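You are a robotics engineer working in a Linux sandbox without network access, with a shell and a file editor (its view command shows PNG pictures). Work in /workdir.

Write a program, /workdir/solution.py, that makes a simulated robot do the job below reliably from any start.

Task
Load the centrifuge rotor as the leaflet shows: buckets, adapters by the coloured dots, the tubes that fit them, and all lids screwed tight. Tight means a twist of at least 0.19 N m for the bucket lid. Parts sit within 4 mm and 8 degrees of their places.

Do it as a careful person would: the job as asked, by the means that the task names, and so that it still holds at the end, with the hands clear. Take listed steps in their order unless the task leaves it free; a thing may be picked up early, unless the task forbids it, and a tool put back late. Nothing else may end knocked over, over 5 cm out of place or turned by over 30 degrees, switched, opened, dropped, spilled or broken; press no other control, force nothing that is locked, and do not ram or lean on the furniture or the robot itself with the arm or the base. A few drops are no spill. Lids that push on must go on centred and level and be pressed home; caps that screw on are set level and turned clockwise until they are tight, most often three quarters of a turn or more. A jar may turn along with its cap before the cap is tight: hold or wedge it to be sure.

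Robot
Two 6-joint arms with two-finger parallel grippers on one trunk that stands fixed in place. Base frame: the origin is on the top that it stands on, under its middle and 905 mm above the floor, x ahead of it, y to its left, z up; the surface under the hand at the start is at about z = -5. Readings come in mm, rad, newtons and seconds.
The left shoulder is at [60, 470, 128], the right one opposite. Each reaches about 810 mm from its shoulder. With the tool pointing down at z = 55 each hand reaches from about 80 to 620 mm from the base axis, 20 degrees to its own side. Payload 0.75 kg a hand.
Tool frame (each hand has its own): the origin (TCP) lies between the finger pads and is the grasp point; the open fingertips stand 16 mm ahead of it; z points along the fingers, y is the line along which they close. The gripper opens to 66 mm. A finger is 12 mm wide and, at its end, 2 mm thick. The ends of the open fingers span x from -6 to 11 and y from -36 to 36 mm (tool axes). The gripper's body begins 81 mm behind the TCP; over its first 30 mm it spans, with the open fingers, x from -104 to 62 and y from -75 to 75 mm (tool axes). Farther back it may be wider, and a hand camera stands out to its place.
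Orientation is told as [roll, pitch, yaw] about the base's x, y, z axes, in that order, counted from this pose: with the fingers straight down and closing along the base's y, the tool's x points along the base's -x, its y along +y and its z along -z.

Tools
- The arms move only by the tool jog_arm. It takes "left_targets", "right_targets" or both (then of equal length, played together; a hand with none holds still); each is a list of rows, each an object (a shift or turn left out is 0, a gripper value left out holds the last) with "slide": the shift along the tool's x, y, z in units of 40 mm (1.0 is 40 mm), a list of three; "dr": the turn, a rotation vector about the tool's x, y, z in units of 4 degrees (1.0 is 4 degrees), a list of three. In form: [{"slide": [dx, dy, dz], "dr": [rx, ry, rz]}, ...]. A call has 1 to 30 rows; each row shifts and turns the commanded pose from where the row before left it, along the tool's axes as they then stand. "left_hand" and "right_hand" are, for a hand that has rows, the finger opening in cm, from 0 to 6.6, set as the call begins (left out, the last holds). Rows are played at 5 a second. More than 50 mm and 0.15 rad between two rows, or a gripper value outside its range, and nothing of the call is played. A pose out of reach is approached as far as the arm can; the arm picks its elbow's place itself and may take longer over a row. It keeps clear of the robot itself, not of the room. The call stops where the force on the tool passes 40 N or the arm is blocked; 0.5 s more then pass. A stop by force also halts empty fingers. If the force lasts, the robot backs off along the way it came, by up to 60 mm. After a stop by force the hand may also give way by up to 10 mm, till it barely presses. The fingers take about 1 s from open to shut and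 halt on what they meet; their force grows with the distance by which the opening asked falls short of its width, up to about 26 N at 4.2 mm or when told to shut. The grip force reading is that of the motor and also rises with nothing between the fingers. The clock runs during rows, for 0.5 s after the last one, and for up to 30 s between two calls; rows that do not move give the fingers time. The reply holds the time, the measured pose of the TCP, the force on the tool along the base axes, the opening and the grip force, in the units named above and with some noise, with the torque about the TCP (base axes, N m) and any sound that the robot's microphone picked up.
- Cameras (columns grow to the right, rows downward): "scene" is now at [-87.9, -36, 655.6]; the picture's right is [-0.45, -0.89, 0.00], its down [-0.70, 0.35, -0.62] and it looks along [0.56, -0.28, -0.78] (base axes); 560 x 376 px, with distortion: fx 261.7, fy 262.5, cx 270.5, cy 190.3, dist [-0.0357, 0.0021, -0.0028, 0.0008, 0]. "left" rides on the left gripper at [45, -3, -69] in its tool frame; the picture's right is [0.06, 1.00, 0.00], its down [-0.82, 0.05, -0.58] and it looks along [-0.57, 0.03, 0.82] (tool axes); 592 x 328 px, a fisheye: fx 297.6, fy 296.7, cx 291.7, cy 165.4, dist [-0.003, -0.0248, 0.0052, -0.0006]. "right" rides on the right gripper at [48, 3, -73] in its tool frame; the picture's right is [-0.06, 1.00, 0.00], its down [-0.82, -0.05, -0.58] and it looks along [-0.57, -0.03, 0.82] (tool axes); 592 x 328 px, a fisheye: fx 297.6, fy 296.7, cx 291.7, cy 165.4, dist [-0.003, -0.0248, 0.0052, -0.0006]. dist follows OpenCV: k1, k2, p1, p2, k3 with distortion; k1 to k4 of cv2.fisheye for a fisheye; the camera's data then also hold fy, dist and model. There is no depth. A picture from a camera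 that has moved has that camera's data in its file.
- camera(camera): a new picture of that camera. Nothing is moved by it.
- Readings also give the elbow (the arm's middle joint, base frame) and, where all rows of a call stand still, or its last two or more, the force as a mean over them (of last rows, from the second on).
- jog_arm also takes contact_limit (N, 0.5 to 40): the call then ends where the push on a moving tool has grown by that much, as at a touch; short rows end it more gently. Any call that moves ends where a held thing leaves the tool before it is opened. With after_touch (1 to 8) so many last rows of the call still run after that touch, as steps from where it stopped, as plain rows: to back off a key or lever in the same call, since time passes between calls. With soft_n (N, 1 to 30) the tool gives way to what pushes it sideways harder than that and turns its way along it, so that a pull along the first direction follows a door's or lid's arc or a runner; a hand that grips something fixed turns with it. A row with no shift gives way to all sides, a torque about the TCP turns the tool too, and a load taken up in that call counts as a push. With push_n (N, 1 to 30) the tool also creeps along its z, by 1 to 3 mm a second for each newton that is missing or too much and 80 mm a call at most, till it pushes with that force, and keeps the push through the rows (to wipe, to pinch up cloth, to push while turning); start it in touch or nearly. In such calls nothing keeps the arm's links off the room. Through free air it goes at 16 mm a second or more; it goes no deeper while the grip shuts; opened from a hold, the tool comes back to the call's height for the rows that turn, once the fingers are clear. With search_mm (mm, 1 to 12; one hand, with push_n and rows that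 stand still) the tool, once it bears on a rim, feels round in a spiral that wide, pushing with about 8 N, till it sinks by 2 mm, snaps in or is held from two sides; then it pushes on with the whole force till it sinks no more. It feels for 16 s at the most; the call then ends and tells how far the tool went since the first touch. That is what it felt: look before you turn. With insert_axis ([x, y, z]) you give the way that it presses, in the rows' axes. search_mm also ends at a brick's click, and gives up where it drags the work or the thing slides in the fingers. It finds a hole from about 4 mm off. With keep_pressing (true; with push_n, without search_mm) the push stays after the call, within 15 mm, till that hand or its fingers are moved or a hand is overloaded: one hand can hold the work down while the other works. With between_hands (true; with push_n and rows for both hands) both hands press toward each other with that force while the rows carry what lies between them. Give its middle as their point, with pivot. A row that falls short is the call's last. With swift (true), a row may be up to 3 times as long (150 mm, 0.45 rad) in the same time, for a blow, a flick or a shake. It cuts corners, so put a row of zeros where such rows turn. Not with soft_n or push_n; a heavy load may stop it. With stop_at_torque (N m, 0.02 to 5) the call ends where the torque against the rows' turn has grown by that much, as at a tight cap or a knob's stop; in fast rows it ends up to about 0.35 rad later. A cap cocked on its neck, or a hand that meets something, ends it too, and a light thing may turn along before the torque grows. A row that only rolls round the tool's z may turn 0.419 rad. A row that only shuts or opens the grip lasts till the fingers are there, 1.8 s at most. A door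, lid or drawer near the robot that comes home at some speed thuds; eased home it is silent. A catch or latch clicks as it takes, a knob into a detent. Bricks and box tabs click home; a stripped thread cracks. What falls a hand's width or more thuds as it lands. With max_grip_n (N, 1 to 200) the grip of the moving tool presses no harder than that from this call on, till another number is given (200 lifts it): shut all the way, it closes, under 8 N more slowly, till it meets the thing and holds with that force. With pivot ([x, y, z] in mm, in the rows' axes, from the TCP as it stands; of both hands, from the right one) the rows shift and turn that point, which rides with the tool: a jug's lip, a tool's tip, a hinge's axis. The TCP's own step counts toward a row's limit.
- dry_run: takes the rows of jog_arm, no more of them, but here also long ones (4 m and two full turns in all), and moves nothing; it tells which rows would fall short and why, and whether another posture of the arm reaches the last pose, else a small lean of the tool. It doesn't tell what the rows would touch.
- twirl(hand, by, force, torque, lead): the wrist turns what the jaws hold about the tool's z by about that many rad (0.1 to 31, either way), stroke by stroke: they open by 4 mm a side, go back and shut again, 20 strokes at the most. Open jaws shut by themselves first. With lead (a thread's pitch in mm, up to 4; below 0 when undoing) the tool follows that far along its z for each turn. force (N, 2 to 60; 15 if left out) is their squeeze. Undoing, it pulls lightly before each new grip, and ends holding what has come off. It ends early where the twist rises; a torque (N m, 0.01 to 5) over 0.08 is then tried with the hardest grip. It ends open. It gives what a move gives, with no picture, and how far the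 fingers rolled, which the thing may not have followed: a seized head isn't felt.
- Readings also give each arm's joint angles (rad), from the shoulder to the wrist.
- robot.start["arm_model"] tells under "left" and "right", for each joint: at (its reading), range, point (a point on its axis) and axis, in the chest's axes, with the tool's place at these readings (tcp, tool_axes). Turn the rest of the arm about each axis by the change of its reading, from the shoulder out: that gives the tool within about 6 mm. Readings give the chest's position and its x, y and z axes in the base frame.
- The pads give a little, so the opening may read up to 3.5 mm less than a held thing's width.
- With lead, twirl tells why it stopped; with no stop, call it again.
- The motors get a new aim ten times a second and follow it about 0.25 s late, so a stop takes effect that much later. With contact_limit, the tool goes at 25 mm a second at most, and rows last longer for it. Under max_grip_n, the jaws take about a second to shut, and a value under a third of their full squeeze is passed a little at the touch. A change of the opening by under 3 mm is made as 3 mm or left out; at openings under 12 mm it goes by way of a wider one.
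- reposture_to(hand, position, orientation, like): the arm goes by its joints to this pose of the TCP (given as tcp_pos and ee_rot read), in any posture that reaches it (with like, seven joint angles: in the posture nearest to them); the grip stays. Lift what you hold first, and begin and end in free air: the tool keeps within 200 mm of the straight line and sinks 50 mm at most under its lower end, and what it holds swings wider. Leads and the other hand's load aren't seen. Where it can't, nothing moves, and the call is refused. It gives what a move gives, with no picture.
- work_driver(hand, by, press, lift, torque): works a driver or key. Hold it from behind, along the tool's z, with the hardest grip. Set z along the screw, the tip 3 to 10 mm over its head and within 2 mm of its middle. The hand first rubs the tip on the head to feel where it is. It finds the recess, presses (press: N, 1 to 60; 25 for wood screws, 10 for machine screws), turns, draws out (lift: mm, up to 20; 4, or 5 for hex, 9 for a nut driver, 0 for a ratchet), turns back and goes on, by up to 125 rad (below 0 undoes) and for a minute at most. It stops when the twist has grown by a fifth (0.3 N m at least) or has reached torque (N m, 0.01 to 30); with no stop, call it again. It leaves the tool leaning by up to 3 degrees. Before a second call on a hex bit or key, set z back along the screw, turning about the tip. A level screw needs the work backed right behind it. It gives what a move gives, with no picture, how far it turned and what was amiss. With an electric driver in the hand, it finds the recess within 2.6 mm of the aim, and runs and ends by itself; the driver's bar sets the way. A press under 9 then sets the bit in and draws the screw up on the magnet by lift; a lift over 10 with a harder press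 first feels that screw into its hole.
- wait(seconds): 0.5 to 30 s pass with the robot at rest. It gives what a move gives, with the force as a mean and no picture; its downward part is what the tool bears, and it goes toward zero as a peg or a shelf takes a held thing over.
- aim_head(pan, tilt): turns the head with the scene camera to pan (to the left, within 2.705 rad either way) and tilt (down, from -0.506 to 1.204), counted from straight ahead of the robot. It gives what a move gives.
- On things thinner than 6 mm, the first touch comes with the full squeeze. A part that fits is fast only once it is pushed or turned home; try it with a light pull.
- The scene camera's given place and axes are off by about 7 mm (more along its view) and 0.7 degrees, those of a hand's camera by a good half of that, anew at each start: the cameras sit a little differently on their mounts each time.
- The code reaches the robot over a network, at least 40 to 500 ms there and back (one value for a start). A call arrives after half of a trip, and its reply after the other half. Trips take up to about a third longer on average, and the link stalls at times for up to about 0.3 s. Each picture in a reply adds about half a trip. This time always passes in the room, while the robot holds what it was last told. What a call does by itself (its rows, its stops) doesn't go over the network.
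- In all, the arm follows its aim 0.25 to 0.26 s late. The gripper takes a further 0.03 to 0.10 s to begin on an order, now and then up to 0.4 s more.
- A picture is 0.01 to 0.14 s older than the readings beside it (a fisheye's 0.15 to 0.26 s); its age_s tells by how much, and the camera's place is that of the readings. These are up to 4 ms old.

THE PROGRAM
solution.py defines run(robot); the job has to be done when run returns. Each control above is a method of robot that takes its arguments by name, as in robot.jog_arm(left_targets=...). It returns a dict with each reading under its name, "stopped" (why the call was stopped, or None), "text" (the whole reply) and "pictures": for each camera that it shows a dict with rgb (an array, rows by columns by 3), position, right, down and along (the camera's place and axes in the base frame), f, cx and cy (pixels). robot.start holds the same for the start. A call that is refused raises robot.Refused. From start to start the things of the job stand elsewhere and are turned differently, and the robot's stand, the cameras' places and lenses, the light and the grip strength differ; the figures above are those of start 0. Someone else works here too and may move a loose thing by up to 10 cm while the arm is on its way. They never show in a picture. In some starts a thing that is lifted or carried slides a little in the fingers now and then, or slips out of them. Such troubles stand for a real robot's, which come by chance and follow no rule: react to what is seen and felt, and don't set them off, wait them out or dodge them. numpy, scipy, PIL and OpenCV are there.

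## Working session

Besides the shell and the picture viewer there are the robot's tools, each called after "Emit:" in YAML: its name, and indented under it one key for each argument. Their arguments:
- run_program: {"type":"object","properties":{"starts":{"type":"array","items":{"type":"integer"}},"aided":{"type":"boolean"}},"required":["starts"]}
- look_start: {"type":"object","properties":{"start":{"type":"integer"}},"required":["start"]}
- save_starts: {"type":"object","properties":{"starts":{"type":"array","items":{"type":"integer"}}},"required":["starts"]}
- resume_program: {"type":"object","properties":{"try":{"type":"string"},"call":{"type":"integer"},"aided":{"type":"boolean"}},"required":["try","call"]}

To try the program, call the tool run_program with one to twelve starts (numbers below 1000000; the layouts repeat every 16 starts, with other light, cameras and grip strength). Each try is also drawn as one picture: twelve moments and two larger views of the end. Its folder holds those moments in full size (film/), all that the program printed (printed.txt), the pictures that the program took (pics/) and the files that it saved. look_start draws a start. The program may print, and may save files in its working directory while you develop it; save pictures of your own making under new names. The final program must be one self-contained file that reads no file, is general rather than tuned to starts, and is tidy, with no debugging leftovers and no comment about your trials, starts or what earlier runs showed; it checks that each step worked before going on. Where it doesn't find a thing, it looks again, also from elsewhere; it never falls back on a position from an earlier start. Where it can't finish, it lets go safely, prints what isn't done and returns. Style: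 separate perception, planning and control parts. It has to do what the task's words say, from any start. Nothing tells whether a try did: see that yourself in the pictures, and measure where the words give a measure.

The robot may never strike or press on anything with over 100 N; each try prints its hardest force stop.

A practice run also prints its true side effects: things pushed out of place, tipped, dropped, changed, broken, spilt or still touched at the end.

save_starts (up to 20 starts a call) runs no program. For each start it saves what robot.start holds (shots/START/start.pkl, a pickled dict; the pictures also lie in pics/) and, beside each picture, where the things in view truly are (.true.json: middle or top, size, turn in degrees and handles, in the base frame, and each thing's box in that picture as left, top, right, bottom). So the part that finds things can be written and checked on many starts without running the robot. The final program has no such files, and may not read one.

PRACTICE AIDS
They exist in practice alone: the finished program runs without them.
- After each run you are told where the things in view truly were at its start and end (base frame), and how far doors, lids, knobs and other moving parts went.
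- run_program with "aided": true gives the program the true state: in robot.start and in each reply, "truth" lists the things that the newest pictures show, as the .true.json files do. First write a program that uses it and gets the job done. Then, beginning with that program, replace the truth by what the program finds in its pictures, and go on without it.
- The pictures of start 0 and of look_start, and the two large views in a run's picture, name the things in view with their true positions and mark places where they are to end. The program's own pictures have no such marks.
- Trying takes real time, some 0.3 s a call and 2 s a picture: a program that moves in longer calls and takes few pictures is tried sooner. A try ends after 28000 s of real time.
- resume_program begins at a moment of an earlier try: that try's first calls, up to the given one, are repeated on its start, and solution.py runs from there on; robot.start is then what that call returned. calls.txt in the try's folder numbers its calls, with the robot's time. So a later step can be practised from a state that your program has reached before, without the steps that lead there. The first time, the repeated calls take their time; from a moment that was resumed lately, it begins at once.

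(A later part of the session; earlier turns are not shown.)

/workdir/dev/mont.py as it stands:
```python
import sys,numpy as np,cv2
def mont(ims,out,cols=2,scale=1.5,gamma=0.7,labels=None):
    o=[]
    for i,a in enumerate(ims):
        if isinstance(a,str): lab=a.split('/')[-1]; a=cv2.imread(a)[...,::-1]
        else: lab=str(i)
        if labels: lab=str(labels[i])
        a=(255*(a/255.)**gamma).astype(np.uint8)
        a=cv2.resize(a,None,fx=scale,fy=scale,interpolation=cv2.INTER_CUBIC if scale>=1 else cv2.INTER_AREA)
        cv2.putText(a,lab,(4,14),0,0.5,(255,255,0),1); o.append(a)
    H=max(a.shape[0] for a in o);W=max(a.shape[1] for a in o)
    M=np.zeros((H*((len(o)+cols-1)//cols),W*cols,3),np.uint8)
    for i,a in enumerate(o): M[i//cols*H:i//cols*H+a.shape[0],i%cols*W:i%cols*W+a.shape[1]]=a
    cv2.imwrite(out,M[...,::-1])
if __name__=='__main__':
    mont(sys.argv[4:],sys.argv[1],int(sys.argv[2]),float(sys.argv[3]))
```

```bash
cd /workdir && cat src/e_control.py src/f_job.py
```

```text
# ======================================================================================
# Control
# ======================================================================================


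class Setback(Exception):
    """A step did not work out; it may be tried again."""


class Unfinished(Exception):
    """The job cannot be carried on."""


def given_pose(picture):
    u, _, v = np.linalg.svd(np.array([picture["right"], picture["down"], picture["along"]]).T)
    return make_pose(u @ v, picture["position"])


class Link:
    """Calls the robot and keeps its newest readings."""

    def __init__(self, robot):
        self.robot = robot
        self.readings = dict(robot.start)

    def call(self, name, **arguments):
        try:
            reply = getattr(self.robot, name)(**arguments)
        except self.robot.Refused as refusal:
            raise Setback(f"{name} was refused: {refusal}") from refusal
        self.readings.update(reply)
        return reply

    def picture(self, camera):
        return self.call("camera", camera=camera)["pictures"][camera]


class Arm:
    """Moves one arm through true tool poses, leading each joint by what its friction holds it back."""
    FRICTION_LAG = np.array([3.3, 16.5, 9.5, 3.5, 5.3, 4.2]) * 1e-3

    def __init__(self, link, side):
        self.link, self.side = link, side
        mount = inverse(self._read_tool()) @ given_pose(link.picture(side))
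        self.rig = HandRig(SHOULDERS[side], mount)
        self.lag = np.zeros(6)
        self.load = None
        self.calibrated = False

    def reading(self, name):
        return np.array(self.link.readings[f"{self.side}_{name}"], float)

    def _read_tool(self):
        rotation = Rotation.from_euler("xyz", self.reading("ee_rot")).as_matrix() @ DOWN
        return make_pose(rotation, self.reading("tcp_pos"))

    @property
    def joints(self):
        return backward(shift(*-self.rig.shoulder) @ self._read_tool())

    @property
    def tool(self):
        return self.rig.tool(self.joints)

    @property
    def opening(self):
        return float(self.reading("grip_width"))

    def view(self):
        return View(self.link.picture(self.side), self.rig, self.joints, self.opening)

    def _jog(self, rows, **options):
        """Play the rows; tells why the robot stopped early, if it did."""
        for first in range(0, len(rows), 30):
            before = self.tool
            reply = self.link.call("jog_arm", **{f"{self.side}_targets": rows[first:first + 30]}, **options)
            if self.load:
                self.load.pose = self.tool @ inverse(before) @ self.load.pose
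            if reply["stopped"]:
                return reply["stopped"]
        return None

    @staticmethod
    def _rows(start, end):
        """Rows that take the commanded joint angles from the start to the end."""
        step = offset(inverse(forward(start)) @ forward(end), np.eye(4))
        if norm(step[:3]) > 45 or norm(step[3:]) > 0.145:
            return Arm._rows(start, (start + end) / 2) + Arm._rows((start + end) / 2, end)
        return [{"slide": (step[:3] / 40).tolist(), "dr": (np.degrees(step[3:]) / 4).tolist()}]

    def attempt(self, poses, touching=False, **options):
        """Follow the poses; tells why the robot stopped early, if it did."""
        start = aim = self.joints
        lag, commands = self.lag, [start + self.lag]
        for joints in map(self.rig.joints, poses):
            moving = np.abs(joints - aim) > 7e-4
            lag = np.where(moving, np.sign(joints - aim) * self.FRICTION_LAG, lag)
            aim = np.where(moving, joints, aim)
            commands.append(aim + lag)
        rows = [row for pair in zip(commands, commands[1:]) for row in self._rows(*pair)]
        stopped = self._jog(rows + [{}, {}], **options)
        self.lag = np.zeros(6) if stopped else commands[-1] - self.joints
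        if not (touching or stopped):
            self.lag = np.clip(self.lag, -self.FRICTION_LAG, self.FRICTION_LAG)
            self.lag = np.where(np.abs(self.joints - start) > 2e-3, (self.lag + lag) / 2, self.lag)
        return stopped

    def follow(self, poses, **options):
        stopped = self.attempt(poses, **options)
        if stopped:
            raise Setback(f"the {self.side} arm stopped: {stopped}")

    def straight(self, goal, step=5.0, **options):
        """Go straight to the goal; gives the step by which the tool misses it."""
        if not self.rig.reaches(goal, -0.1):
            raise Setback(f"the {self.side} arm does not reach that far")
        self.follow(between(self.rig, self.tool, goal, step), **options)
        return offset(self.tool, goal)

    def grip(self, opening):
        self._jog([{}], **{f"{self.side}_hand": opening / 10})

    def hold(self, part):
        self.load, part.held = part, True

    def release(self, opening):
        if self.load:
            self.load.held, self.load = False, None
        self.grip(opening)


# ======================================================================================
# The job
# ======================================================================================

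CALIBRATION_STANCES = ((0, 0, 0), (0.5, 0.4, 0.2), (1.5, -0.2, -0.2), (2.5, 0.1, 0.1), (1.2, 0.25, 0.3),
                       (0, -0.35, 0), (-1.2, 0.25, -0.3), (-2.5, 0.1, -0.1), (-1.5, -0.2, 0.2), (-0.4, 0.5, -0.2))
THREAD_PITCH = 3.0
TIGHT_TORQUE = 0.33


class Loader:
    """Does the steps of the leaflet in their order and checks each."""

    def __init__(self, robot):
        self.link = Link(robot)
        self.arms = {side: Arm(self.link, side) for side in SHOULDERS}
        self.head = HeadRig()
        rigs = {side: arm.rig for side, arm in self.arms.items()}
        self.world = World([self.head, *rigs.values()])
        self.planner = Planner(self.world, rigs)
        self.active = None
        self.slots = []

    # ---- getting about

    def travel(self, arm, goal, **options):
        points = hand_points(arm.opening if arm.load else FULL_OPENING)
        if arm.load:
            points = np.vstack([points, apply(inverse(arm.tool) @ arm.load.pose, part_points(arm.load))])
        route = self.planner.route(arm.side, arm.tool, goal, points, [arm.load])
        if not route:
            via = self.planner.resting_pose(arm.side, -0.6, 270)
            legs = [self.planner.route(arm.side, *ends, points, [arm.load]) for ends in ((arm.tool, via), (via, goal))]
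            if not all(legs):
                raise Setback(f"there is no free way for the {arm.side} arm")
            route = legs[0] + legs[1]
        arm.follow(route, **options)

    def park(self, arm):
        self.travel(arm, self.planner.resting_pose(arm.side, -0.3, 295))
        self.travel(arm, self.planner.resting_pose(arm.side, 0.7, 295))

    def activate(self, side):
        """Make this the arm that works, with the other out of its way."""
        arm = self.arms.get(side)
        if self.active and self.active is not arm:
            self.park(self.active)
        self.active = arm
        return arm

    # ---- looking

    def head_view(self, pan, tilt):
        self.link.call("aim_head", pan=float(pan), tilt=float(tilt))
        picture = self.link.picture("scene")
        return View(picture, self.head, given_pose(picture))

    def survey(self):
        """Find the rotor and all parts with the scene camera."""
        pan, _ = self.link.readings["head pan, tilt"]
        for turn, tilt in ((0, 1.0), (-0.35, 0.9), (0.35, 0.9), (0, 0.75)):
            view = self.head_view(pan + turn, tilt)
            for kind, count in WANTED.items():
                rotors, missing = self.world.of_kind("rotor"), count - len(self.world.of_kind(kind))
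                if kind == "rotor":
                    spots = grid(np.arange(150, 520, 8), np.arange(-520, 520, 8))
                elif rotors:
                    spots = rotors[0].middle[:2] + grid(np.arange(-220, 220, 4), np.arange(-460, 460, 4))
                else:
                    break
                for pose in self.world.search(view, kind, spots)[:missing] if missing else ():
                    self.world.loosen_standing(self.world.add(kind, pose), 20)
            self.world.observe(view)
            if len(self.world.things) == sum(WANTED.values()):
                break
        else:
            missing = [kind for kind, count in WANTED.items() if len(self.world.of_kind(kind)) < count]
            raise Unfinished("not found: " + ", ".join(missing))
        for bucket in self.world.of_kind("bucket"):
            self.world.aim_pins(view, bucket)
        for thing in self.world.things[1:]:
            self.world.widen(thing, [4, 4, 0, 0, 0, 0.15])
        self.planner.map_tray()
        self.slots = [Slot(self.world.things[0], quarter) for quarter in range(4)]

    def calibrate(self, arm):
        """Look at the things from many sides to learn where the arm and its camera truly are."""
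        rotor, *parts = self.world.things
        parts.sort(key=lambda part: (part.kind == "lid", abs(norm(part.middle - arm.rig.shoulder) - 380)))
        targets = [rotor.middle + UP * 50] + [part.middle for part in parts]
        good = 0
        self.travel(arm, self.planner.resting_pose(arm.side, -0.3, 295))
        for stance in CALIBRATION_STANCES:
            tool = self.planner.viewpoint(arm.side, targets, *stance)
            if tool is not None:
                self.travel(arm, tool)
                good += max(self.world.observe(arm.view()).values(), default=0) > 0.7
        if good < 5:
            raise Setback(f"the {arm.side} camera does not see the things where they should be")
        arm.calibrated = True

    def locate(self, arm, part, doubt):
        """Look closely at a part that is about to be taken."""
        view, before = arm.view(), part.pose
        self.world.loosen_standing(part, doubt)
        match = self.world.observe(view, [part]).get(part, 0)
        if part.kind == "bucket" and match > 0.4:
            self.world.aim_pins(view, part)
            self.world.loosen_standing(part, 1)
            match = self.world.observe(view).get(part, 0)
        if match < 0.5:
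            part.pose = before
            raise Setback(f"the {part.kind} is not where it was")

    def inspect_load(self, arm):
        """See how the part sits in the fingers."""
        part = arm.load
        if abs(arm.opening - HANDLING[part.kind].width) > 5:
            raise Setback(f"the {part.kind} is not in the fingers")
        self.world.loosen(part, [1.2, 0.5, 2, 0.015, 0.05, 0.03], arm.tool @ shift(2, 0, 12))
        if self.world.observe(arm.view(), [part]).get(part, 0) < World.MATCH:
            raise Setback(f"the {part.kind} is not seen in the fingers")

    def inspect_slot(self, arm, slot):
        """See how the parts in a slot sit; tells how well the uppermost matches the picture."""
        for part in slot.parts:
            pins = make_pose(slot.frame[:3, :3], apply(slot.parts[0].pose, UP * PIN_HEIGHT))
            sideways = 0.004 if part.kind == "bucket" else 0.015
            self.world.loosen(part, [0.8, 1, 0.5, sideways, 0.02, 0.01], pins)
        return self.world.observe(arm.view(), slot.parts[-1:]).get(slot.parts[-1], 0)

    # ---- handling

    def take(self, arm, move):
        part, handling = move.part, HANDLING[move.part.kind]
        held = grasp(part.kind, move.take, move.tilt)
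        planned = part.pose
        self.travel(arm, part.pose @ held @ shift(z=-HOVER), **{f"{arm.side}_hand": handling.opening / 10})
        self.locate(arm, part, 7)
        moved = offset(part.pose, planned)
        if norm(moved[:3]) > 20 or abs(moved[5]) > 0.35:
            return False
        for _ in range(3):
            arm.straight(part.pose @ held @ shift(z=-handling.depth - 15), 7)
            self.locate(arm, part, 2)
            miss = arm.straight(part.pose @ held, contact_limit=20)
            if norm(miss[:2]) < 1.5 and abs(miss[2]) < 2:
                break
            arm.straight(part.pose @ held @ shift(z=-HOVER + 10), 10)
        else:
            raise Setback(f"the fingers do not get round the {part.kind}")
        arm.grip(0)
        if abs(arm.opening - handling.width) > 4:
            arm.release(handling.opening)
            raise Setback(f"the fingers missed the {part.kind}")
        arm.hold(part)
        arm.straight(shift(z=50 if part.kind.endswith("tube") else 25) @ arm.tool, 7)
        self.inspect_load(arm)
        return True

    def tool_for(self, arm, move, height):
        """The tool's pose that has its load at this height above the move's place."""
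        held = inverse(arm.load.pose) @ arm.tool
        heading = move.take if arm.load.kind == "bucket" else bearing(held[:, 1]) - np.pi / 2
        return move.place @ shift(z=height) @ spin(move.put - heading) @ held

    def lower(self, arm, move, height, touching=True):
        """Lower the load to this height above its place; gives the height that it got to."""
        arm.straight(self.tool_for(arm, move, height), touching=touching, contact_limit=20)
        return (inverse(move.place) @ arm.load.pose)[2, 3]

    def line_up(self, arm, move, high, low, tolerance):
        """Come down from the one height to the other till the load hangs right above its place."""
        for _ in range(4):
            self.lower(arm, move, (high + low) / 2, touching=False)
            self.inspect_load(arm)
            self.lower(arm, move, low, touching=False)
            if norm((inverse(move.place) @ arm.load.pose)[:2, 3]) < tolerance:
                return
            tolerance *= 1.3
            arm.straight(self.tool_for(arm, move, high), 7)
        raise Setback(f"the {arm.load.kind} does not come over its place")

    def let_go(self, arm, part):
        arm.release(HANDLING[part.kind].opening)
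        arm.straight(arm.tool @ shift(z=-40), 8)

    def set_down(self, arm, move):
        self.travel(arm, self.tool_for(arm, move, 25))
        self.inspect_load(arm)
        self.lower(arm, move, 8, touching=False)
        self.lower(arm, move, -1)
        move.part.pose = make_pose(rot_z(bearing(move.part.pose[:, 0])), (*move.part.middle[:2], 0))
        self.let_go(arm, move.part)
        self.locate(arm, move.part, 3)

    def insert(self, arm, move):
        part, slot, mouth = move.part, move.slot, HANDLING[move.part.kind].mouth
        self.travel(arm, self.tool_for(arm, move, mouth + 22))
        for _ in range(3):
            self.line_up(arm, move, mouth + 22, mouth + 3, 1.0)
            if all(self.lower(arm, move, height) < max(height, 0) + 2.5
                   for height in (mouth - 5, mouth - 15, mouth / 2 - 8, 8, -1.5)):
                break
            arm.straight(self.tool_for(arm, move, mouth + 22), 7)
        else:
            raise Setback(f"the {part.kind} does not go in")
        part.pose = nudged(part.pose, np.r_[0, 0, move.place[2, 3] - part.pose[2, 3], 0, 0, 0])
        self.let_go(arm, part)
        part.seated = True
        slot.parts.append(part)
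        if self.inspect_slot(arm, slot) < 0.5:
            raise Setback(f"the {part.kind} is not seen in its place")

    def put_lid(self, arm, move):
        lid, slot = move.part, move.slot
        self.travel(arm, self.tool_for(arm, move, 68))
        self.inspect_load(arm)
        self.lower(arm, move, 35, touching=False)
        self.line_up(arm, move, 28, 7, 0.7)
        self.lower(arm, move, -1)
        self.lower(arm, move, -3)
        lid.seated = True
        slot.parts.append(lid)
        self.tighten(arm, slot, grasp("lid", 0, move.tilt))

    def turn(self, arm, held, angle, step, **options):
        axis = arm.tool @ inverse(held)
        angles = np.linspace(0, angle, int(abs(angle) / step) + 2)[1:]
        poses = [axis @ shift(z=-THREAD_PITCH * a / (2 * np.pi)) @ spin(-a) @ held for a in angles]
        return arm.attempt(poses, touching=True, **options)

    def tighten(self, arm, slot, held):
        lid = slot.parts[-1]
        for _ in range(12):
            room = self.planner.turning_room(arm.side, lid, arm.tool, held)
            while room > 0.05:
                torque = arm.reading("wrist_torque")[2]
                if torque > TIGHT_TORQUE:
                    slot.tight = True
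                    break
                if torque > 0.16:
                    self.turn(arm, held, 0.06, 0.04)
                else:
                    self.turn(arm, held, min(room, 1.8), 0.07, stop_at_torque=0.2)
                room = self.planner.turning_room(arm.side, lid, arm.tool, held)
            self.let_go(arm, lid)
            self.inspect_slot(arm, slot)
            if slot.tight:
                return
            held = self.planner.stroke(arm.side, lid)
            self.travel(arm, lid.pose @ held @ shift(z=-35))
            arm.straight(lid.pose @ held @ shift(z=-20))
            arm.straight(lid.pose @ held, contact_limit=20)
            arm.grip(0)
            arm.hold(lid)
        raise Setback("the lid does not get tight")

    # ---- the order of work

    def next_move(self):
        """The next move of the leaflet's present step; the hardest slot is served first."""
        level = min(len(slot.parts) for slot in self.slots)
        side_costs = {side: 0.2 * (arm is not self.active) + 0.6 * (not arm.calibrated)
                      for side, arm in self.arms.items()}
        moves = [self.planner.best_move(slot, side_costs) for slot in self.slots if len(slot.parts) == level]
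        if not any(moves):
            raise Unfinished("no part for the next step can be brought to the rotor")
        return max(filter(None, moves), key=lambda move: move.cost)

    def advance(self):
        move = self.next_move()
        arm = self.activate(move.side)
        if not arm.calibrated:
            self.calibrate(arm)
        elif self.take(arm, move):
            if not move.slot:
                self.set_down(arm, move)
            elif move.part.kind == "lid":
                self.put_lid(arm, move)
            else:
                self.insert(arm, move)

    def prepare(self):
        for arm in self.arms.values():
            self.park(arm)
        self.survey()

    def load(self):
        while not all(slot.tight for slot in self.slots):
            self.advance()
        self.activate(None)


def run(robot):
    loader = Loader(robot)
    try:
        loader.prepare()
        loader.load()
    except (Setback, Unfinished) as trouble:
        print("Not done:", trouble)
```

```bash
cd /workdir && cat dev/harness.py dev/lib.py; ls runs dev
```

```text
# ---------------- development harness (not part of the final program)
import pickle as _pk, sys as _sys, types as _ty, time as _tm, base64 as _b64, zlib as _zl, os as _os, functools as _ft, traceback as _tb
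np.set_printoptions(precision=1,suppress=True,linewidth=220)
_m=_ty.ModuleType('sol');_sys.modules['sol']=_m
for _k,_v in list(globals().items()):
    if isinstance(_v,type) and _v.__module__==Shape.__module__ and _k!='Shape': _v.__module__='sol';setattr(_m,_k,_v)
Shape.__module__='sol';_m.Shape=Shape
_NAME={'bucket':'rotor bucket','lid':'bucket lid','blue adapter':'tube adapter','yellow adapter':'tube adapter','wide tube':'wide culture tube','slim tube':'slim culture tube'}
class _D: calls=0;depth=0;L=None;nv=0;truth={};log=[];t0=_tm.time()
def _p(*a): print('%4d'%_D.calls,'  '*_D.depth,*a)
def _true(t):
    T=[x for x in _D.L.link.readings.get('truth',[]) if x['name']==_NAME.get(t.kind)]
    if not T: return ''
    x=min(T,key=lambda x:norm(t.middle-x['centre']))
    return 'est-true %s tilt %.1f/%s yaw %.0f'%(t.middle-x['centre'],np.degrees(slant(t.pose)),x['tilt'],(np.degrees(bearing(t.pose[:,0]))-x['yaw']+90)%180-90 if t.kind=='bucket' else x['yaw'])
_call=Link.call
def _c(self,name,**k):
    r=_call(self,name,**k);_D.calls+=1
    _D.log.append((_D.calls,name,k,{a:b for a,b in r.items() if a!='pictures'}))
    if r.get('stopped'): _p('STOPPED',r['stopped'])
    for l in r['text'].split('\n'):
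        if 'sound' in l or 'heard' in l: _p('SOUND',l)
    return r
Link.call=_c
Link.__getstate__=lambda s:dict(readings={k:v for k,v in s.readings.items() if k!='pictures'})
_vi=View.__init__
def _v(self,picture,rig,reading,opening=None): _vi(self,picture,rig,reading,opening);self.args=(picture,rig,reading,opening)
View.__init__=_v
_ob=World.observe
def _o(self,view,sought=()):
    _D.nv+=1;_os.makedirs('obs',exist_ok=True);_pk.dump((self,view.args,list(sought),_D.L.link.readings.get('truth')),open('obs/%03d.pkl'%_D.nv,'wb'))
    b={t:t.pose for t in sought};m=_ob(self,view,sought)
    _p('obs %d'%_D.nv,' '.join('%s%s %.2f'%(t.kind[:2],'*'*(t in sought),x) for t,x in m.items()),'sag',view.rig.values[18:21])
    for t in sought: d=offset(t.pose,b[t]);_p('   ',t.kind,'moved',d[:3],np.degrees(d[3:]),'at',t.pose[:3,3],_true(t))
    return m
World.observe=_o
_at=Arm.attempt
def _a(self,poses,**k):
    r=_at(self,poses,**k);e=offset(self.tool,poses[-1]);_D.log.append((_D.calls,'ctl',self.side,[self.rig.joints(p) for p in poses],self.joints,self.lag))
    _p('go',self.side[0],len(poses),self.tool[:3,3],'err',e[:3],np.degrees(e[3:]),'q6 %.0f'%np.degrees(self.joints[5]),'F',self.reading('wrist_force'),'Tz %.2f w %.1f'%(self.reading('wrist_torque')[2],self.opening),*(('foot %.1f'%self.load.pose[2,3],_true(self.load)) if self.load else ()));return r
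Arm.attempt=_a
def _trace(name):
    f=getattr(Loader,name)
    def g(self,*a,**k):
        _D.L=self;mv=[x for x in a if isinstance(x,Move)]
        if name=='advance':
            _os.makedirs('state',exist_ok=True);_pk.dump((self,_D.calls),open('state/%04d.pkl'%_D.calls,'wb'))
        _p('>',name,*(['%s %s tilt %.0f cost %.2f slot %s'%(m.side,m.part.kind,np.degrees(m.tilt),m.cost,m.slot.quarter if m.slot else m.spot[:2,3]) for m in mv] if name=='take' else []),*(['t=%.0f wall %.0f'%(self.link.readings['time'],_tm.time()-_D.t0)] if name=='advance' else []));_D.depth+=1
        try:
            r=f(self,*a,**k)
            if name=='inspect_slot':
                for t in a[1].parts: _p('slot',t.kind,(inverse(a[1].frame)@t.pose)[:3,3],_true(t))
            return r
        except (Setback,Unfinished) as e:
            if not hasattr(e,'told'): e.told=1;_p('SETBACK',e)
            raise
        finally: _D.depth-=1
    setattr(Loader,name,g)
for _n in 'prepare survey calibrate advance take insert set_down put_lid tighten line_up inspect_slot recover find_again final_check'.split():
    if hasattr(Loader,_n): _trace(_n)
_run=run
def run(robot):
    if _STATE:
        def init(self,robot):
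            L,_D.calls=_pk.loads(_zl.decompress(_b64.b64decode(_STATE)));self.__dict__.update(L.__dict__);self.link.robot=robot;_D.L=self
        Loader.__init__=init;Loader.prepare=lambda s:None
    try: _run(robot)
    except Exception: print(_tb.format_exc())
    finally: _pk.dump(_D.log,open('log.pkl','wb'));print('calls',_D.calls,'wall',round(_tm.time()-_D.t0))
import glob,pickle,sys,time,json
for _f in sorted(glob.glob('/workdir/src/[a-z]_*.py')): exec(compile(open(_f).read(),_f,'exec'))
sys.path.insert(0,'/workdir/dev')
from mont import mont
np.set_printoptions(precision=2,suppress=True,linewidth=220)
def given(p):
    u,_,v=np.linalg.svd(np.array([p['right'],p['down'],p['along']]).T);return make_pose(u@v,p['position'])
def readtool(r,h): return make_pose(Rotation.from_euler('xyz',r[h+'_ee_rot']).as_matrix()@DOWN,r[h+'_tcp_pos'])
def overlay(view,world,scale=1.6,gamma=.7):
    a=cv2.resize((255*(np.clip(view.image,0,255)/255.)**gamma).astype(np.uint8),None,fx=scale,fy=scale,interpolation=cv2.INTER_CUBIC)
    s=world._in_camera(view,np.zeros(len(world.covariance)))
    for t,o in world._outlines(view,s,world.things).items():
        for p in o.pixels: cv2.circle(a,tuple(np.round(((p+.5)*scale-.5)*16).astype(int).tolist()),10,(255,0,0),-1,cv2.LINE_AA,4)
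    return a
def truth_of(s):
    T=json.load(open(glob.glob(f'/workdir/shots/{s}/pics/*scene*.true.json')[0]));return T if isinstance(T,list) else T.get('things',T)
NAME={'bucket':'rotor bucket','lid':'bucket lid','blue adapter':'tube adapter','yellow adapter':'tube adapter','wide tube':'wide culture tube','slim tube':'slim culture tube'}
def survey0(w,v):
    out=''
    for kind,n in WANTED.items():
        spots=grid(np.arange(180,500,8),np.arange(-480,480,8)) if kind=='rotor' else w.things[0].pose[:2,3]+grid(np.arange(-200,200,4),np.arange(-440,440,4))
        P=w.search(v,kind,spots);out+=' %s %d'%(kind[:4],len(P))
        for p in P[:n]: t=w.add(kind,p);w.loosen_standing(t,20)
    return out
dev:
base0.py
ctl0.py
e1.py
e2.py
e3.py
e4.py
e5.py
fitfing.py
fitgeo.py
fitgeo2.py
harness.py
kin0.py
kinfit.py
kinfit2.py
lib.py
mk0.py
mont.py
prof1.py
slot.py
t_filter.py
t_plan.py
t_survey.py
v0.py
v1.py

runs:
002_start1
003_start0
004_start0
004_start6
004_start8
005_start0
006_start0
007_start0
008_start0
008_start3
008_start5
008_start6
```

```bash
cd /workdir && cut -c1-230 runs/008_start0/printed.txt | sed -n 30,140p
```

```text
  29      obs 11 ro 0.84 bl 0.75 bl 0.96 ye 0.89 ye 1.00 sl 0.84 bu 1.00 li 0.81 sag [-0.2 -0.1  0.1]
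  29  > advance t=66 wall 59
  29    > take right bucket tilt 0 cost 0.02 slot 3
  30      go r 11 [313.7 -80.4 132.6] err [-0.1 -0.1 -0.5] [-0.3  0.1  0.2] q6 8 F [ -9.1 -12.8  -3.6] Tz -0.01 w 65.9
  31      obs 12 ro 0.81 bu* 0.81 bu 0.97 bu 0.81 bu 0.82 li 0.67 li 0.78 sag [-0.   0.   0.1]
  31          bucket moved [-0.  -0.4  0. ] [-0.  -0.   0.4] at [312.5 -82.2   0.1] est-true [12.5 -1.1  1.1] tilt 0.0/0 yaw 0
  31      obs 13 ro 0.85 bu 0.81 bu 0.97 bu 0.81 bu 0.81 li 0.67 li 0.77 sag [-0.  -0.   0.1]
  32      go r 5 [313.6 -80.  100.7] err [-0.1  0.6 -1.4] [-0.1  0.3 -0. ] q6 7 F [1.4 1.5 5. ] Tz 0.01 w 65.9
  33      obs 14 ro 0.86 bu* 0.88 bu 0.97 bu 0.78 bu 0.84 li 0.72 li 0.76 li 0.66 sag [-0.2  0.2  0. ]
  33          bucket moved [-0.  0.  0.] [-0.  -0.  -0.2] at [312.5 -82.1   0.2] est-true [12.5 -1.1  1.2] tilt 0.0/0 yaw -0
  33      obs 15 ro 0.87 bu 0.85 bu 0.95 bu 0.78 bu 0.84 li 0.72 li 0.76 li 0.66 sag [-0.2  0.1  0.1]
  34      go r 5 [314.9 -81.4  77.3] err [ 1.1 -0.8 -1. ] [-0.1 -0.  -0.3] q6 8 F [0.6 2.1 4.9] Tz -0.03 w 65.9
  36      go r 4 [315.1 -81.5  96.5] err [ 0.3 -0.4 -5.5] [-0.9  0.4  0.1] q6 8 F [ 0.1  1.7 -8.4] Tz -0.02 w 51.5 foot 19.8 est-true [11.5 -1.1  0.8] tilt 1.0/1 yaw -0
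  37      obs 16 ro 0.91 bu* 0.81 bu 0.76 bu 0.83 li 0.71 li 0.71 li 0.71 sag [-0.   0.1  0.4]
  37          bucket moved [0.3 0.2 1. ] [ 0.7  0.4 -0. ] at [312.5 -83.5  20.8] est-true [12.1 -1.4  1.8] tilt 0.8/1 yaw -0
  37    > insert
  38      go r 13 [ 283.3 -301.4  169.6] err [ 0.1 -0.5  3.5] [ 1.1 -0.3  0.2] q6 -57 F [9.3 8.7 0.5] Tz -0.03 w 51.5 foot 93.5 est-true [12.5 -1.1  1.5] tilt 1.1/1 yaw 0
  38      > line_up
  39        go r 3 [ 283.8 -301.9  157.9] err [ 0.6 -1.1  1.3] [ 0.5 -0.1 -0. ] q6 -56 F [ 0.6 -0.8  3.9] Tz -0.02 w 51.5 foot 81.8 est-true [12.9 -1.1  1.8] tilt 0.5/0 yaw -0
  40        obs 17 ro 0.96 bu* 0.72 bu 0.98 bu 0.83 li 0.77 li 0.69 li 1.00 li 0.85 sag [-0.1 -0.  -0.2]
  40            bucket moved [-0.2 -0.3  0.9] [ 0.1  0.2 -0.6] at [ 283.8 -304.1   82.7] est-true [12.8 -1.5  2.7] tilt 0.6/0 yaw -1
  41        go r 3 [ 282.3 -300.4  145.4] err [-0.7  0.1 -0.2] [-0.  -0.  -0.2] q6 -56 F [ 0.6 -0.6  5.5] Tz -0.05 w 51.5 foot 70.8 est-true [12.5 -2.2  2.8] tilt 0.0/0 yaw -0
  42      go r 2 [ 283.5 -300.6  137. ] err [ 0.5 -0.  -0.5] [-0.1  0.1  0.2] q6 -56 F [-0.6  0.9  3.7] Tz -0.08 w 51.5 foot 62.5 est-true [12.7 -1.4  2.5] tilt 0.1/0 yaw -1
  43      go r 2 [ 282.7 -300.4  127. ] err [-0.3  0.1 -0.5] [-0.1  0.1 -0.2] q6 -56 F [ 0.5 -0.9  4.7] Tz 0.03 w 51.5 foot 52.5 est-true [12.8 -2.3  2.5] tilt 0.2/0 yaw -0
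  44      go r 5 [ 283.2 -300.2  106. ] err [ 0.2  0.3 -0.6] [-0.2  0.3 -0.1] q6 -56 F [ 0.8 -0.3  4.6] Tz -0.05 w 51.5 foot 31.5 est-true [12.2 -2.2  3.5] tilt 0.4/1 yaw -0
  45      go r 3 [ 281.8 -299.6   94.1] err [-1.2  0.9 -0.5] [-0.1  0.2 -0.1] q6 -56 F [-0.2  0.2  4.5] Tz 0.00 w 51.5 foot 19.6 est-true [12.9 -1.5  2.6] tilt 0.2/2 yaw -0
  46      go r 2 [ 282.9 -300.9   87.9] err [-0.1 -0.4  2.8] [-0.1  0.2  0.1] q6 -56 F [-2.4 -1.6 15.5] Tz -0.11 w 51.5 foot 13.4 est-true [13.  -1.8  2.4] tilt 0.2/0 yaw -1
  48      go r 6 [ 282.6 -298.9  129.9] err [-0.4  1.6  5. ] [-0.   0.4  0.2] q6 -56 F [ 2.1  1.3 -8.4] Tz 0.03 w 65.9
  48      > inspect_slot
  49        obs 18 ro 0.94 bu* 0.71 bu 0.98 bu 0.83 bu 0.80 li 0.81 li 0.70 li 1.00 li 0.82 sag [-0.1 -0.  -0.1]
  49            bucket moved [-0.1  0.2 -0. ] [ 0.1  0.  -0. ] at [ 282.8 -303.6   12. ] est-true [12.9 -1.6  1. ] tilt 0.2/0 yaw -0
  49        slot bucket [ 0.5 -0.3 12. ] est-true [12.9 -1.6  1. ] tilt 0.2/0 yaw -0
  49  > advance t=99 wall 100
  49    > take right bucket tilt 0 cost 0.02 slot 1
  50      go r 17 [306.5  21.  132.8] err [ 1.1  1.5 -0.2] [-0.3 -0.2 -0.2] q6 15 F [ -9.8 -23.9  -6.8] Tz 0.05 w 65.9
  51      obs 19 bu* 0.87 bu 0.90 bu 0.77 li 0.70 li 0.77 sag [-0.   0.  -0.1]
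  51          bucket moved [ 0.1 -0.3  0. ] [ 0. -0.  1.] at [304.1  17.6   0.1] est-true [12.1 -1.4  1.1] tilt 0.0/0 yaw -0
  51      obs 20 bu 0.86 bu 0.90 bu 0.79 li 0.70 li 0.76 sag [-0.   0.  -0.1]
  52      go r 5 [303.7  19.4  91.6] err [ -1.7   0.2 -10.5] [-1.   0.6  0.2] q6 14 F [11.4 25.1  1.8] Tz -0.06 w 65.9
  53      obs 21 bu* 0.91 bu 0.91 bu 0.78 li 0.77 li 0.69 li 0.68 sag [0.1 0.2 0.4]
  53          bucket moved [ 0.  -0.2  0. ] [0.  0.  0.6] at [304.1  17.4   0.1] est-true [12.2 -1.6  1.1] tilt 0.0/0 yaw 0
  53      obs 22 bu 0.90 bu 0.91 bu 0.78 li 0.77 li 0.69 li 0.67 sag [0.1 0.1 0.3]
  54      go r 3 [306.4  17.7  78. ] err [ 1.  -1.3 -0.1] [-0.2 -0.3 -0. ] q6 13 F [10.8 23.8  0.9] Tz -0.01 w 65.9
  55      go r 5 [306.5  19.6 127.9] err [1.  0.6 4.8] [ 0.4 -0.   0.3] q6 13 F [ -9.6 -18.5  -5.3] Tz -0.02 w 65.9
  56      go r 4 [305.3  19.1 103.4] err [-0.1  0.2  1.2] [ 0.1 -0.3 -0.2] q6 14 F [ 9.9 21.   2.6] Tz 0.01 w 65.9
  57      obs 23 bu* 0.92 bu 0.92 bu 0.74 li 0.71 li 0.75 sag [ 0.1  0.1 -0.1]
  57          bucket moved [0.1 0.  0. ] [ 0.  -0.  -0.5] at [304.2  17.4   0.1] est-true [12.2 -1.5  1.1] tilt 0.0/0 yaw 0
  57      obs 24 bu 0.92 bu 0.92 bu 0.74 li 0.71 li 0.76 sag [ 0.   0.1 -0.1]
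  58      go r 5 [304.8  19.6  82.7] err [-0.7  0.6  4.6] [ 0.6 -0.3 -0.1] q6 14 F [0.1 3.  5.7] Tz -0.02 w 65.9
  59      go r 5 [307.4  18.6 122.6] err [ 1.9 -0.4 -0.6] [-0.3  0.   0.2] q6 14 F [ -6.3 -11.7  -1.5] Tz -0.02 w 65.9
  60      go r 3 [304.8  19.6  99.4] err [-0.7  0.6 -2.7] [-0.2  0.3 -0. ] q6 14 F [ 9.7 19.5  3.9] Tz -0.01 w 65.9
  61      obs 25 bu* 0.97 bu 0.92 bu 0.75 li 0.70 li 0.70 sag [ 0.1 -0.  -0.2]
  61          bucket moved [-0. -0.  0.] [-0.  0. -0.] at [304.2  17.4   0.2] est-true [12.2 -1.6  1.2] tilt 0.0/0 yaw 0
  61      obs 26 bu 0.97 bu 0.92 bu 0.73 li 0.70 li 0.70 sag [ 0.1 -0.  -0.2]
  62      go r 5 [304.6  18.8  77.7] err [-0.9 -0.1 -0.5] [-0.1  0.1 -0. ] q6 14 F [ 9.8 20.3  3. ] Tz 0.02 w 65.9
  64      go r 4 [304.5  17.6  96.3] err [ 0.1 -0.1 -4.3] [-0.4  0.2 -0.1] q6 14 F [ 1.3  1.2 -8. ] Tz 0.02 w 51.5 foot 21.0 est-true [12.1 -1.   2. ] tilt 0.5/1 yaw -0
  65      obs 27 bu* 0.93 bu 0.89 bu 0.66 li 0.72 li 0.74 li 0.69 sag [-0.1 -0.1 -0.1]
  65          bucket moved [-0.6 -0.4  0. ] [0.  0.1 0.4] at [303.4  16.3  21. ] est-true [11.6 -1.4  2. ] tilt 0.5/1 yaw 0
  65    > insert
  66      go r 13 [ 370.1 -199.7  166. ] err [-0.8 -1.3  0.6] [1.4 0.6 0. ] q6 -53 F [12.1 11.4  1.2] Tz -0.01 w 51.5 foot 90.6 est-true [12.8 -1.7  0.6] tilt 1.5/1 yaw 1
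  66      > line_up
  67        go r 3 [ 372.  -199.5  159.4] err [ 1.1 -1.   3.5] [ 0.4 -0.3 -0.1] q6 -53 F [ 0.7 -0.6  4.3] Tz 0.00 w 51.5 foot 84.0 est-true [12.2 -2.1  1. ] tilt 0.5/0 yaw 1
  68        obs 28 ro 0.96 bu* 0.74 bu 0.96 bu 0.88 li 0.83 li 0.84 li 0.83 sag [-0.   0.1 -0.1]
  68            bucket moved [0.1 0.  0.1] [-0.1 -0.   0.6] at [ 372.6 -199.8   84.1] est-true [12.4 -2.   1.1] tilt 0.5/0 yaw 1
  69        go r 3 [ 369.8 -197.9  146.7] err [-1.   0.5  0.5] [-0.1 -0.4  0.3] q6 -52 F [1.7 0.8 3.8] Tz 0.00 w 51.5 foot 71.5 est-true [13.1 -0.9  1.5] tilt 0.4/0 yaw 1
  70      go r 2 [ 371.6 -198.2  137.4] err [ 0.7  0.1 -0.8] [-0.   0.1  0. ] q6 -52 F [0.6 1.6 3.9] Tz -0.05 w 51.5 foot 62.2 est-true [12.6 -1.2  1.2] tilt 0.2/0 yaw 1
  71      go r 2 [ 370.9 -198.   127.4] err [ 0.   0.3 -0.8] [-0.4  0.1 -0. ] q6 -52 F [1.2 0.3 4.1] Tz -0.06 w 51.5 foot 52.2 est-true [12.9 -1.3  1.2] tilt 0.4/0 yaw 1
  72      go r 5 [ 371.  -198.9  107.1] err [ 0.2 -0.5 -0.1] [-0.2 -0.  -0.2] q6 -52 F [0.1 2.4 4.1] Tz 0.01 w 51.5 foot 31.8 est-true [13.1 -2.   1.8] tilt 0.2/0 yaw 1
  73      go r 3 [ 371.1 -198.8   94.8] err [ 0.3 -0.5 -0.3] [-0.2  0.  -0.2] q6 -52 F [0.6 0.8 4.7] Tz 0.05 w 51.5 foot 19.6 est-true [13.1 -1.   1.6] tilt 0.2/0 yaw 1
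  74      go r 2 [ 371.1 -198.6   87.2] err [ 0.2 -0.2  1.5] [-0.3  0.  -0.2] q6 -52 F [ 1.8  2.3 12.7] Tz 0.01 w 51.5 foot 12.0 est-true [13.1 -1.7  1. ] tilt 0.3/0 yaw 1
  76      go r 5 [ 371.3 -198.8  126.5] err [ 0.2 -0.5  0.5] [-0.2  0.6  0.1] q6 -52 F [ 0.6  0.6 -7.3] Tz 0.05 w 65.9
  76      > inspect_slot
  77        obs 29 ro 0.98 bu* 0.54 bu 0.99 bu 0.93 li 0.80 li 0.84 li 0.89 sag [-0.1  0.1 -0. ]
  77            bucket moved [0.  0.1 0. ] [ 0.1 -0.  -0. ] at [ 371.1 -199.8   12. ] est-true [13.1 -0.8  1. ] tilt 0.1/0 yaw 1
  77        slot bucket [-0.2 -0.5 12.1] est-true [13.1 -0.8  1. ] tilt 0.1/0 yaw 1
  77  > advance t=145 wall 147
  77    > take right bucket tilt 0 cost 0.05 slot 0
  78      go r 8 [402.  -71.2 135.8] err [1.2 1.7 2.9] [-0.3 -0.1 -0.2] q6 -90 F [-12.7 -15.9  -6. ] Tz -0.04 w 65.9
  79      obs 30 ro 0.96 bu 0.55 bu* 0.72 bu 0.79 li 0.80 li 0.80 li 0.74 sag [-0.1  0.2 -0.1]
  79          bucket moved [ 0.2 -0.1  0. ] [ 0.   0.  -1.4] at [402.6 -74.2  -0.1] est-true [12.6 -1.2  0.9] tilt 0.0/0 yaw -1
  79      obs 31 ro 0.96 bu 0.56 bu 0.73 bu 0.79 li 0.80 li 0.80 li 0.74 sag [-0.1  0.1 -0.1]
  80      go r 5 [401.  -73.4  99. ] err [-0.  -0.4 -2.9] [-0.  -0.2  0.1] q6 -91 F [11.7 14.9  2.5] Tz -0.04 w 65.9
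  81      obs 32 ro 0.97 bu 0.62 bu* 0.73 bu 0.73 li 0.84 li 0.89 li 0.73 sag [-0.2 -0.1  0. ]
  81          bucket moved [-0.  -0.2 -0. ] [ 0.  -0.  -1.4] at [402.5 -74.4  -0.1] est-true [12.5 -1.4  0.9] tilt 0.0/0 yaw -1
  81      obs 33 ro 0.97 bu 0.63 bu 0.76 bu 0.73 li 0.84 li 0.89 li 0.73 sag [-0.2 -0.1  0. ]
  82      go r 5 [401.1 -74.8  75.5] err [ 0.1 -1.6 -2.5] [-0.3  0.3 -0.3] q6 -89 F [-7.1 -8.3  0.6] Tz 0.03 w 65.9
  83      go r 5 [400.2 -71.8 119.5] err [-0.8  1.4 -3.4] [-0.6  0.6  0.4] q6 -90 F [ 1.4  1.1 -6.9] Tz 0.00 w 65.9
  84      go r 3 [401.5 -73.  103.1] err [0.5 0.1 1.1] [ 0.3 -0.1 -0.1] q6 -89 F [14.7 18.4  1.9] Tz -0.02 w 65.9
  85      obs 34 ro 0.93 bu 0.59 bu* 0.72 bu 0.71 li 0.86 li 0.84 li 0.77 sag [0.  0.2 0.2]
  85          bucket moved [-0.   0.1  0. ] [ 0.   0.  -0.3] at [402.5 -74.2  -0.1] est-true [12.5 -1.3  0.9] tilt 0.0/0 yaw -1
  85      obs 35 ro 0.93 bu 0.59 bu 0.77 bu 0.73 li 0.86 li 0.84 li 0.75 sag [0.  0.2 0.2]
  86      go r 6 [401.9 -72.6  85. ] err [0.9 0.4 7.1] [ 0.6 -0.8 -0. ] q6 -89 F [1.5 1.3 5.4] Tz -0.06 w 65.9
  87      go r 4 [401.4 -72.4 118.8] err [ 0.4  0.6 -4.2] [-0.3  0.3  0.4] q6 -90 F [-0.1  0.5 -7.3] Tz 0.05 w 65.9
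  88      go r 3 [402.3 -74.1 100.5] err [ 1.3 -1.1 -1.4] [-0.1 -0.  -0.4] q6 -89 F [13.6 16.6  0.9] Tz -0.02 w 65.9
  89      obs 36 ro 0.95 bu 0.56 bu* 0.75 bu 0.72 li 0.87 li 0.87 li 0.75 sag [-0.1  0.1 -0.1]
  89          bucket moved [-0.  -0.1  0. ] [-0.   0.  -0.3] at [402.5 -74.3  -0. ] est-true [12.5 -1.3  1. ] tilt 0.0/0 yaw -1
  89      obs 37 ro 0.95 bu 0.60 bu 0.77 bu 0.72 li 0.87 li 0.87 li 0.74 sag [-0.1  0.1 -0.1]
  90      go r 5 [399.5 -70.8  83.8] err [-1.5  2.2  5.9] [ 0.5 -0.3  0.2] q6 -90 F [1.1 1.8 5.8] Tz -0.02 w 65.9
  91      go r 4 [401.8 -74.4 118.2] err [ 0.8 -1.4 -4.7] [-0.3  0.2  0.2] q6 -90 F [ 0.8  1.9 -7.8] Tz -0.03 w 65.9
  91      SETBACK the fingers do not get round the bucket
Not done: the fingers do not get round the bucket
calls 91 wall 166
```

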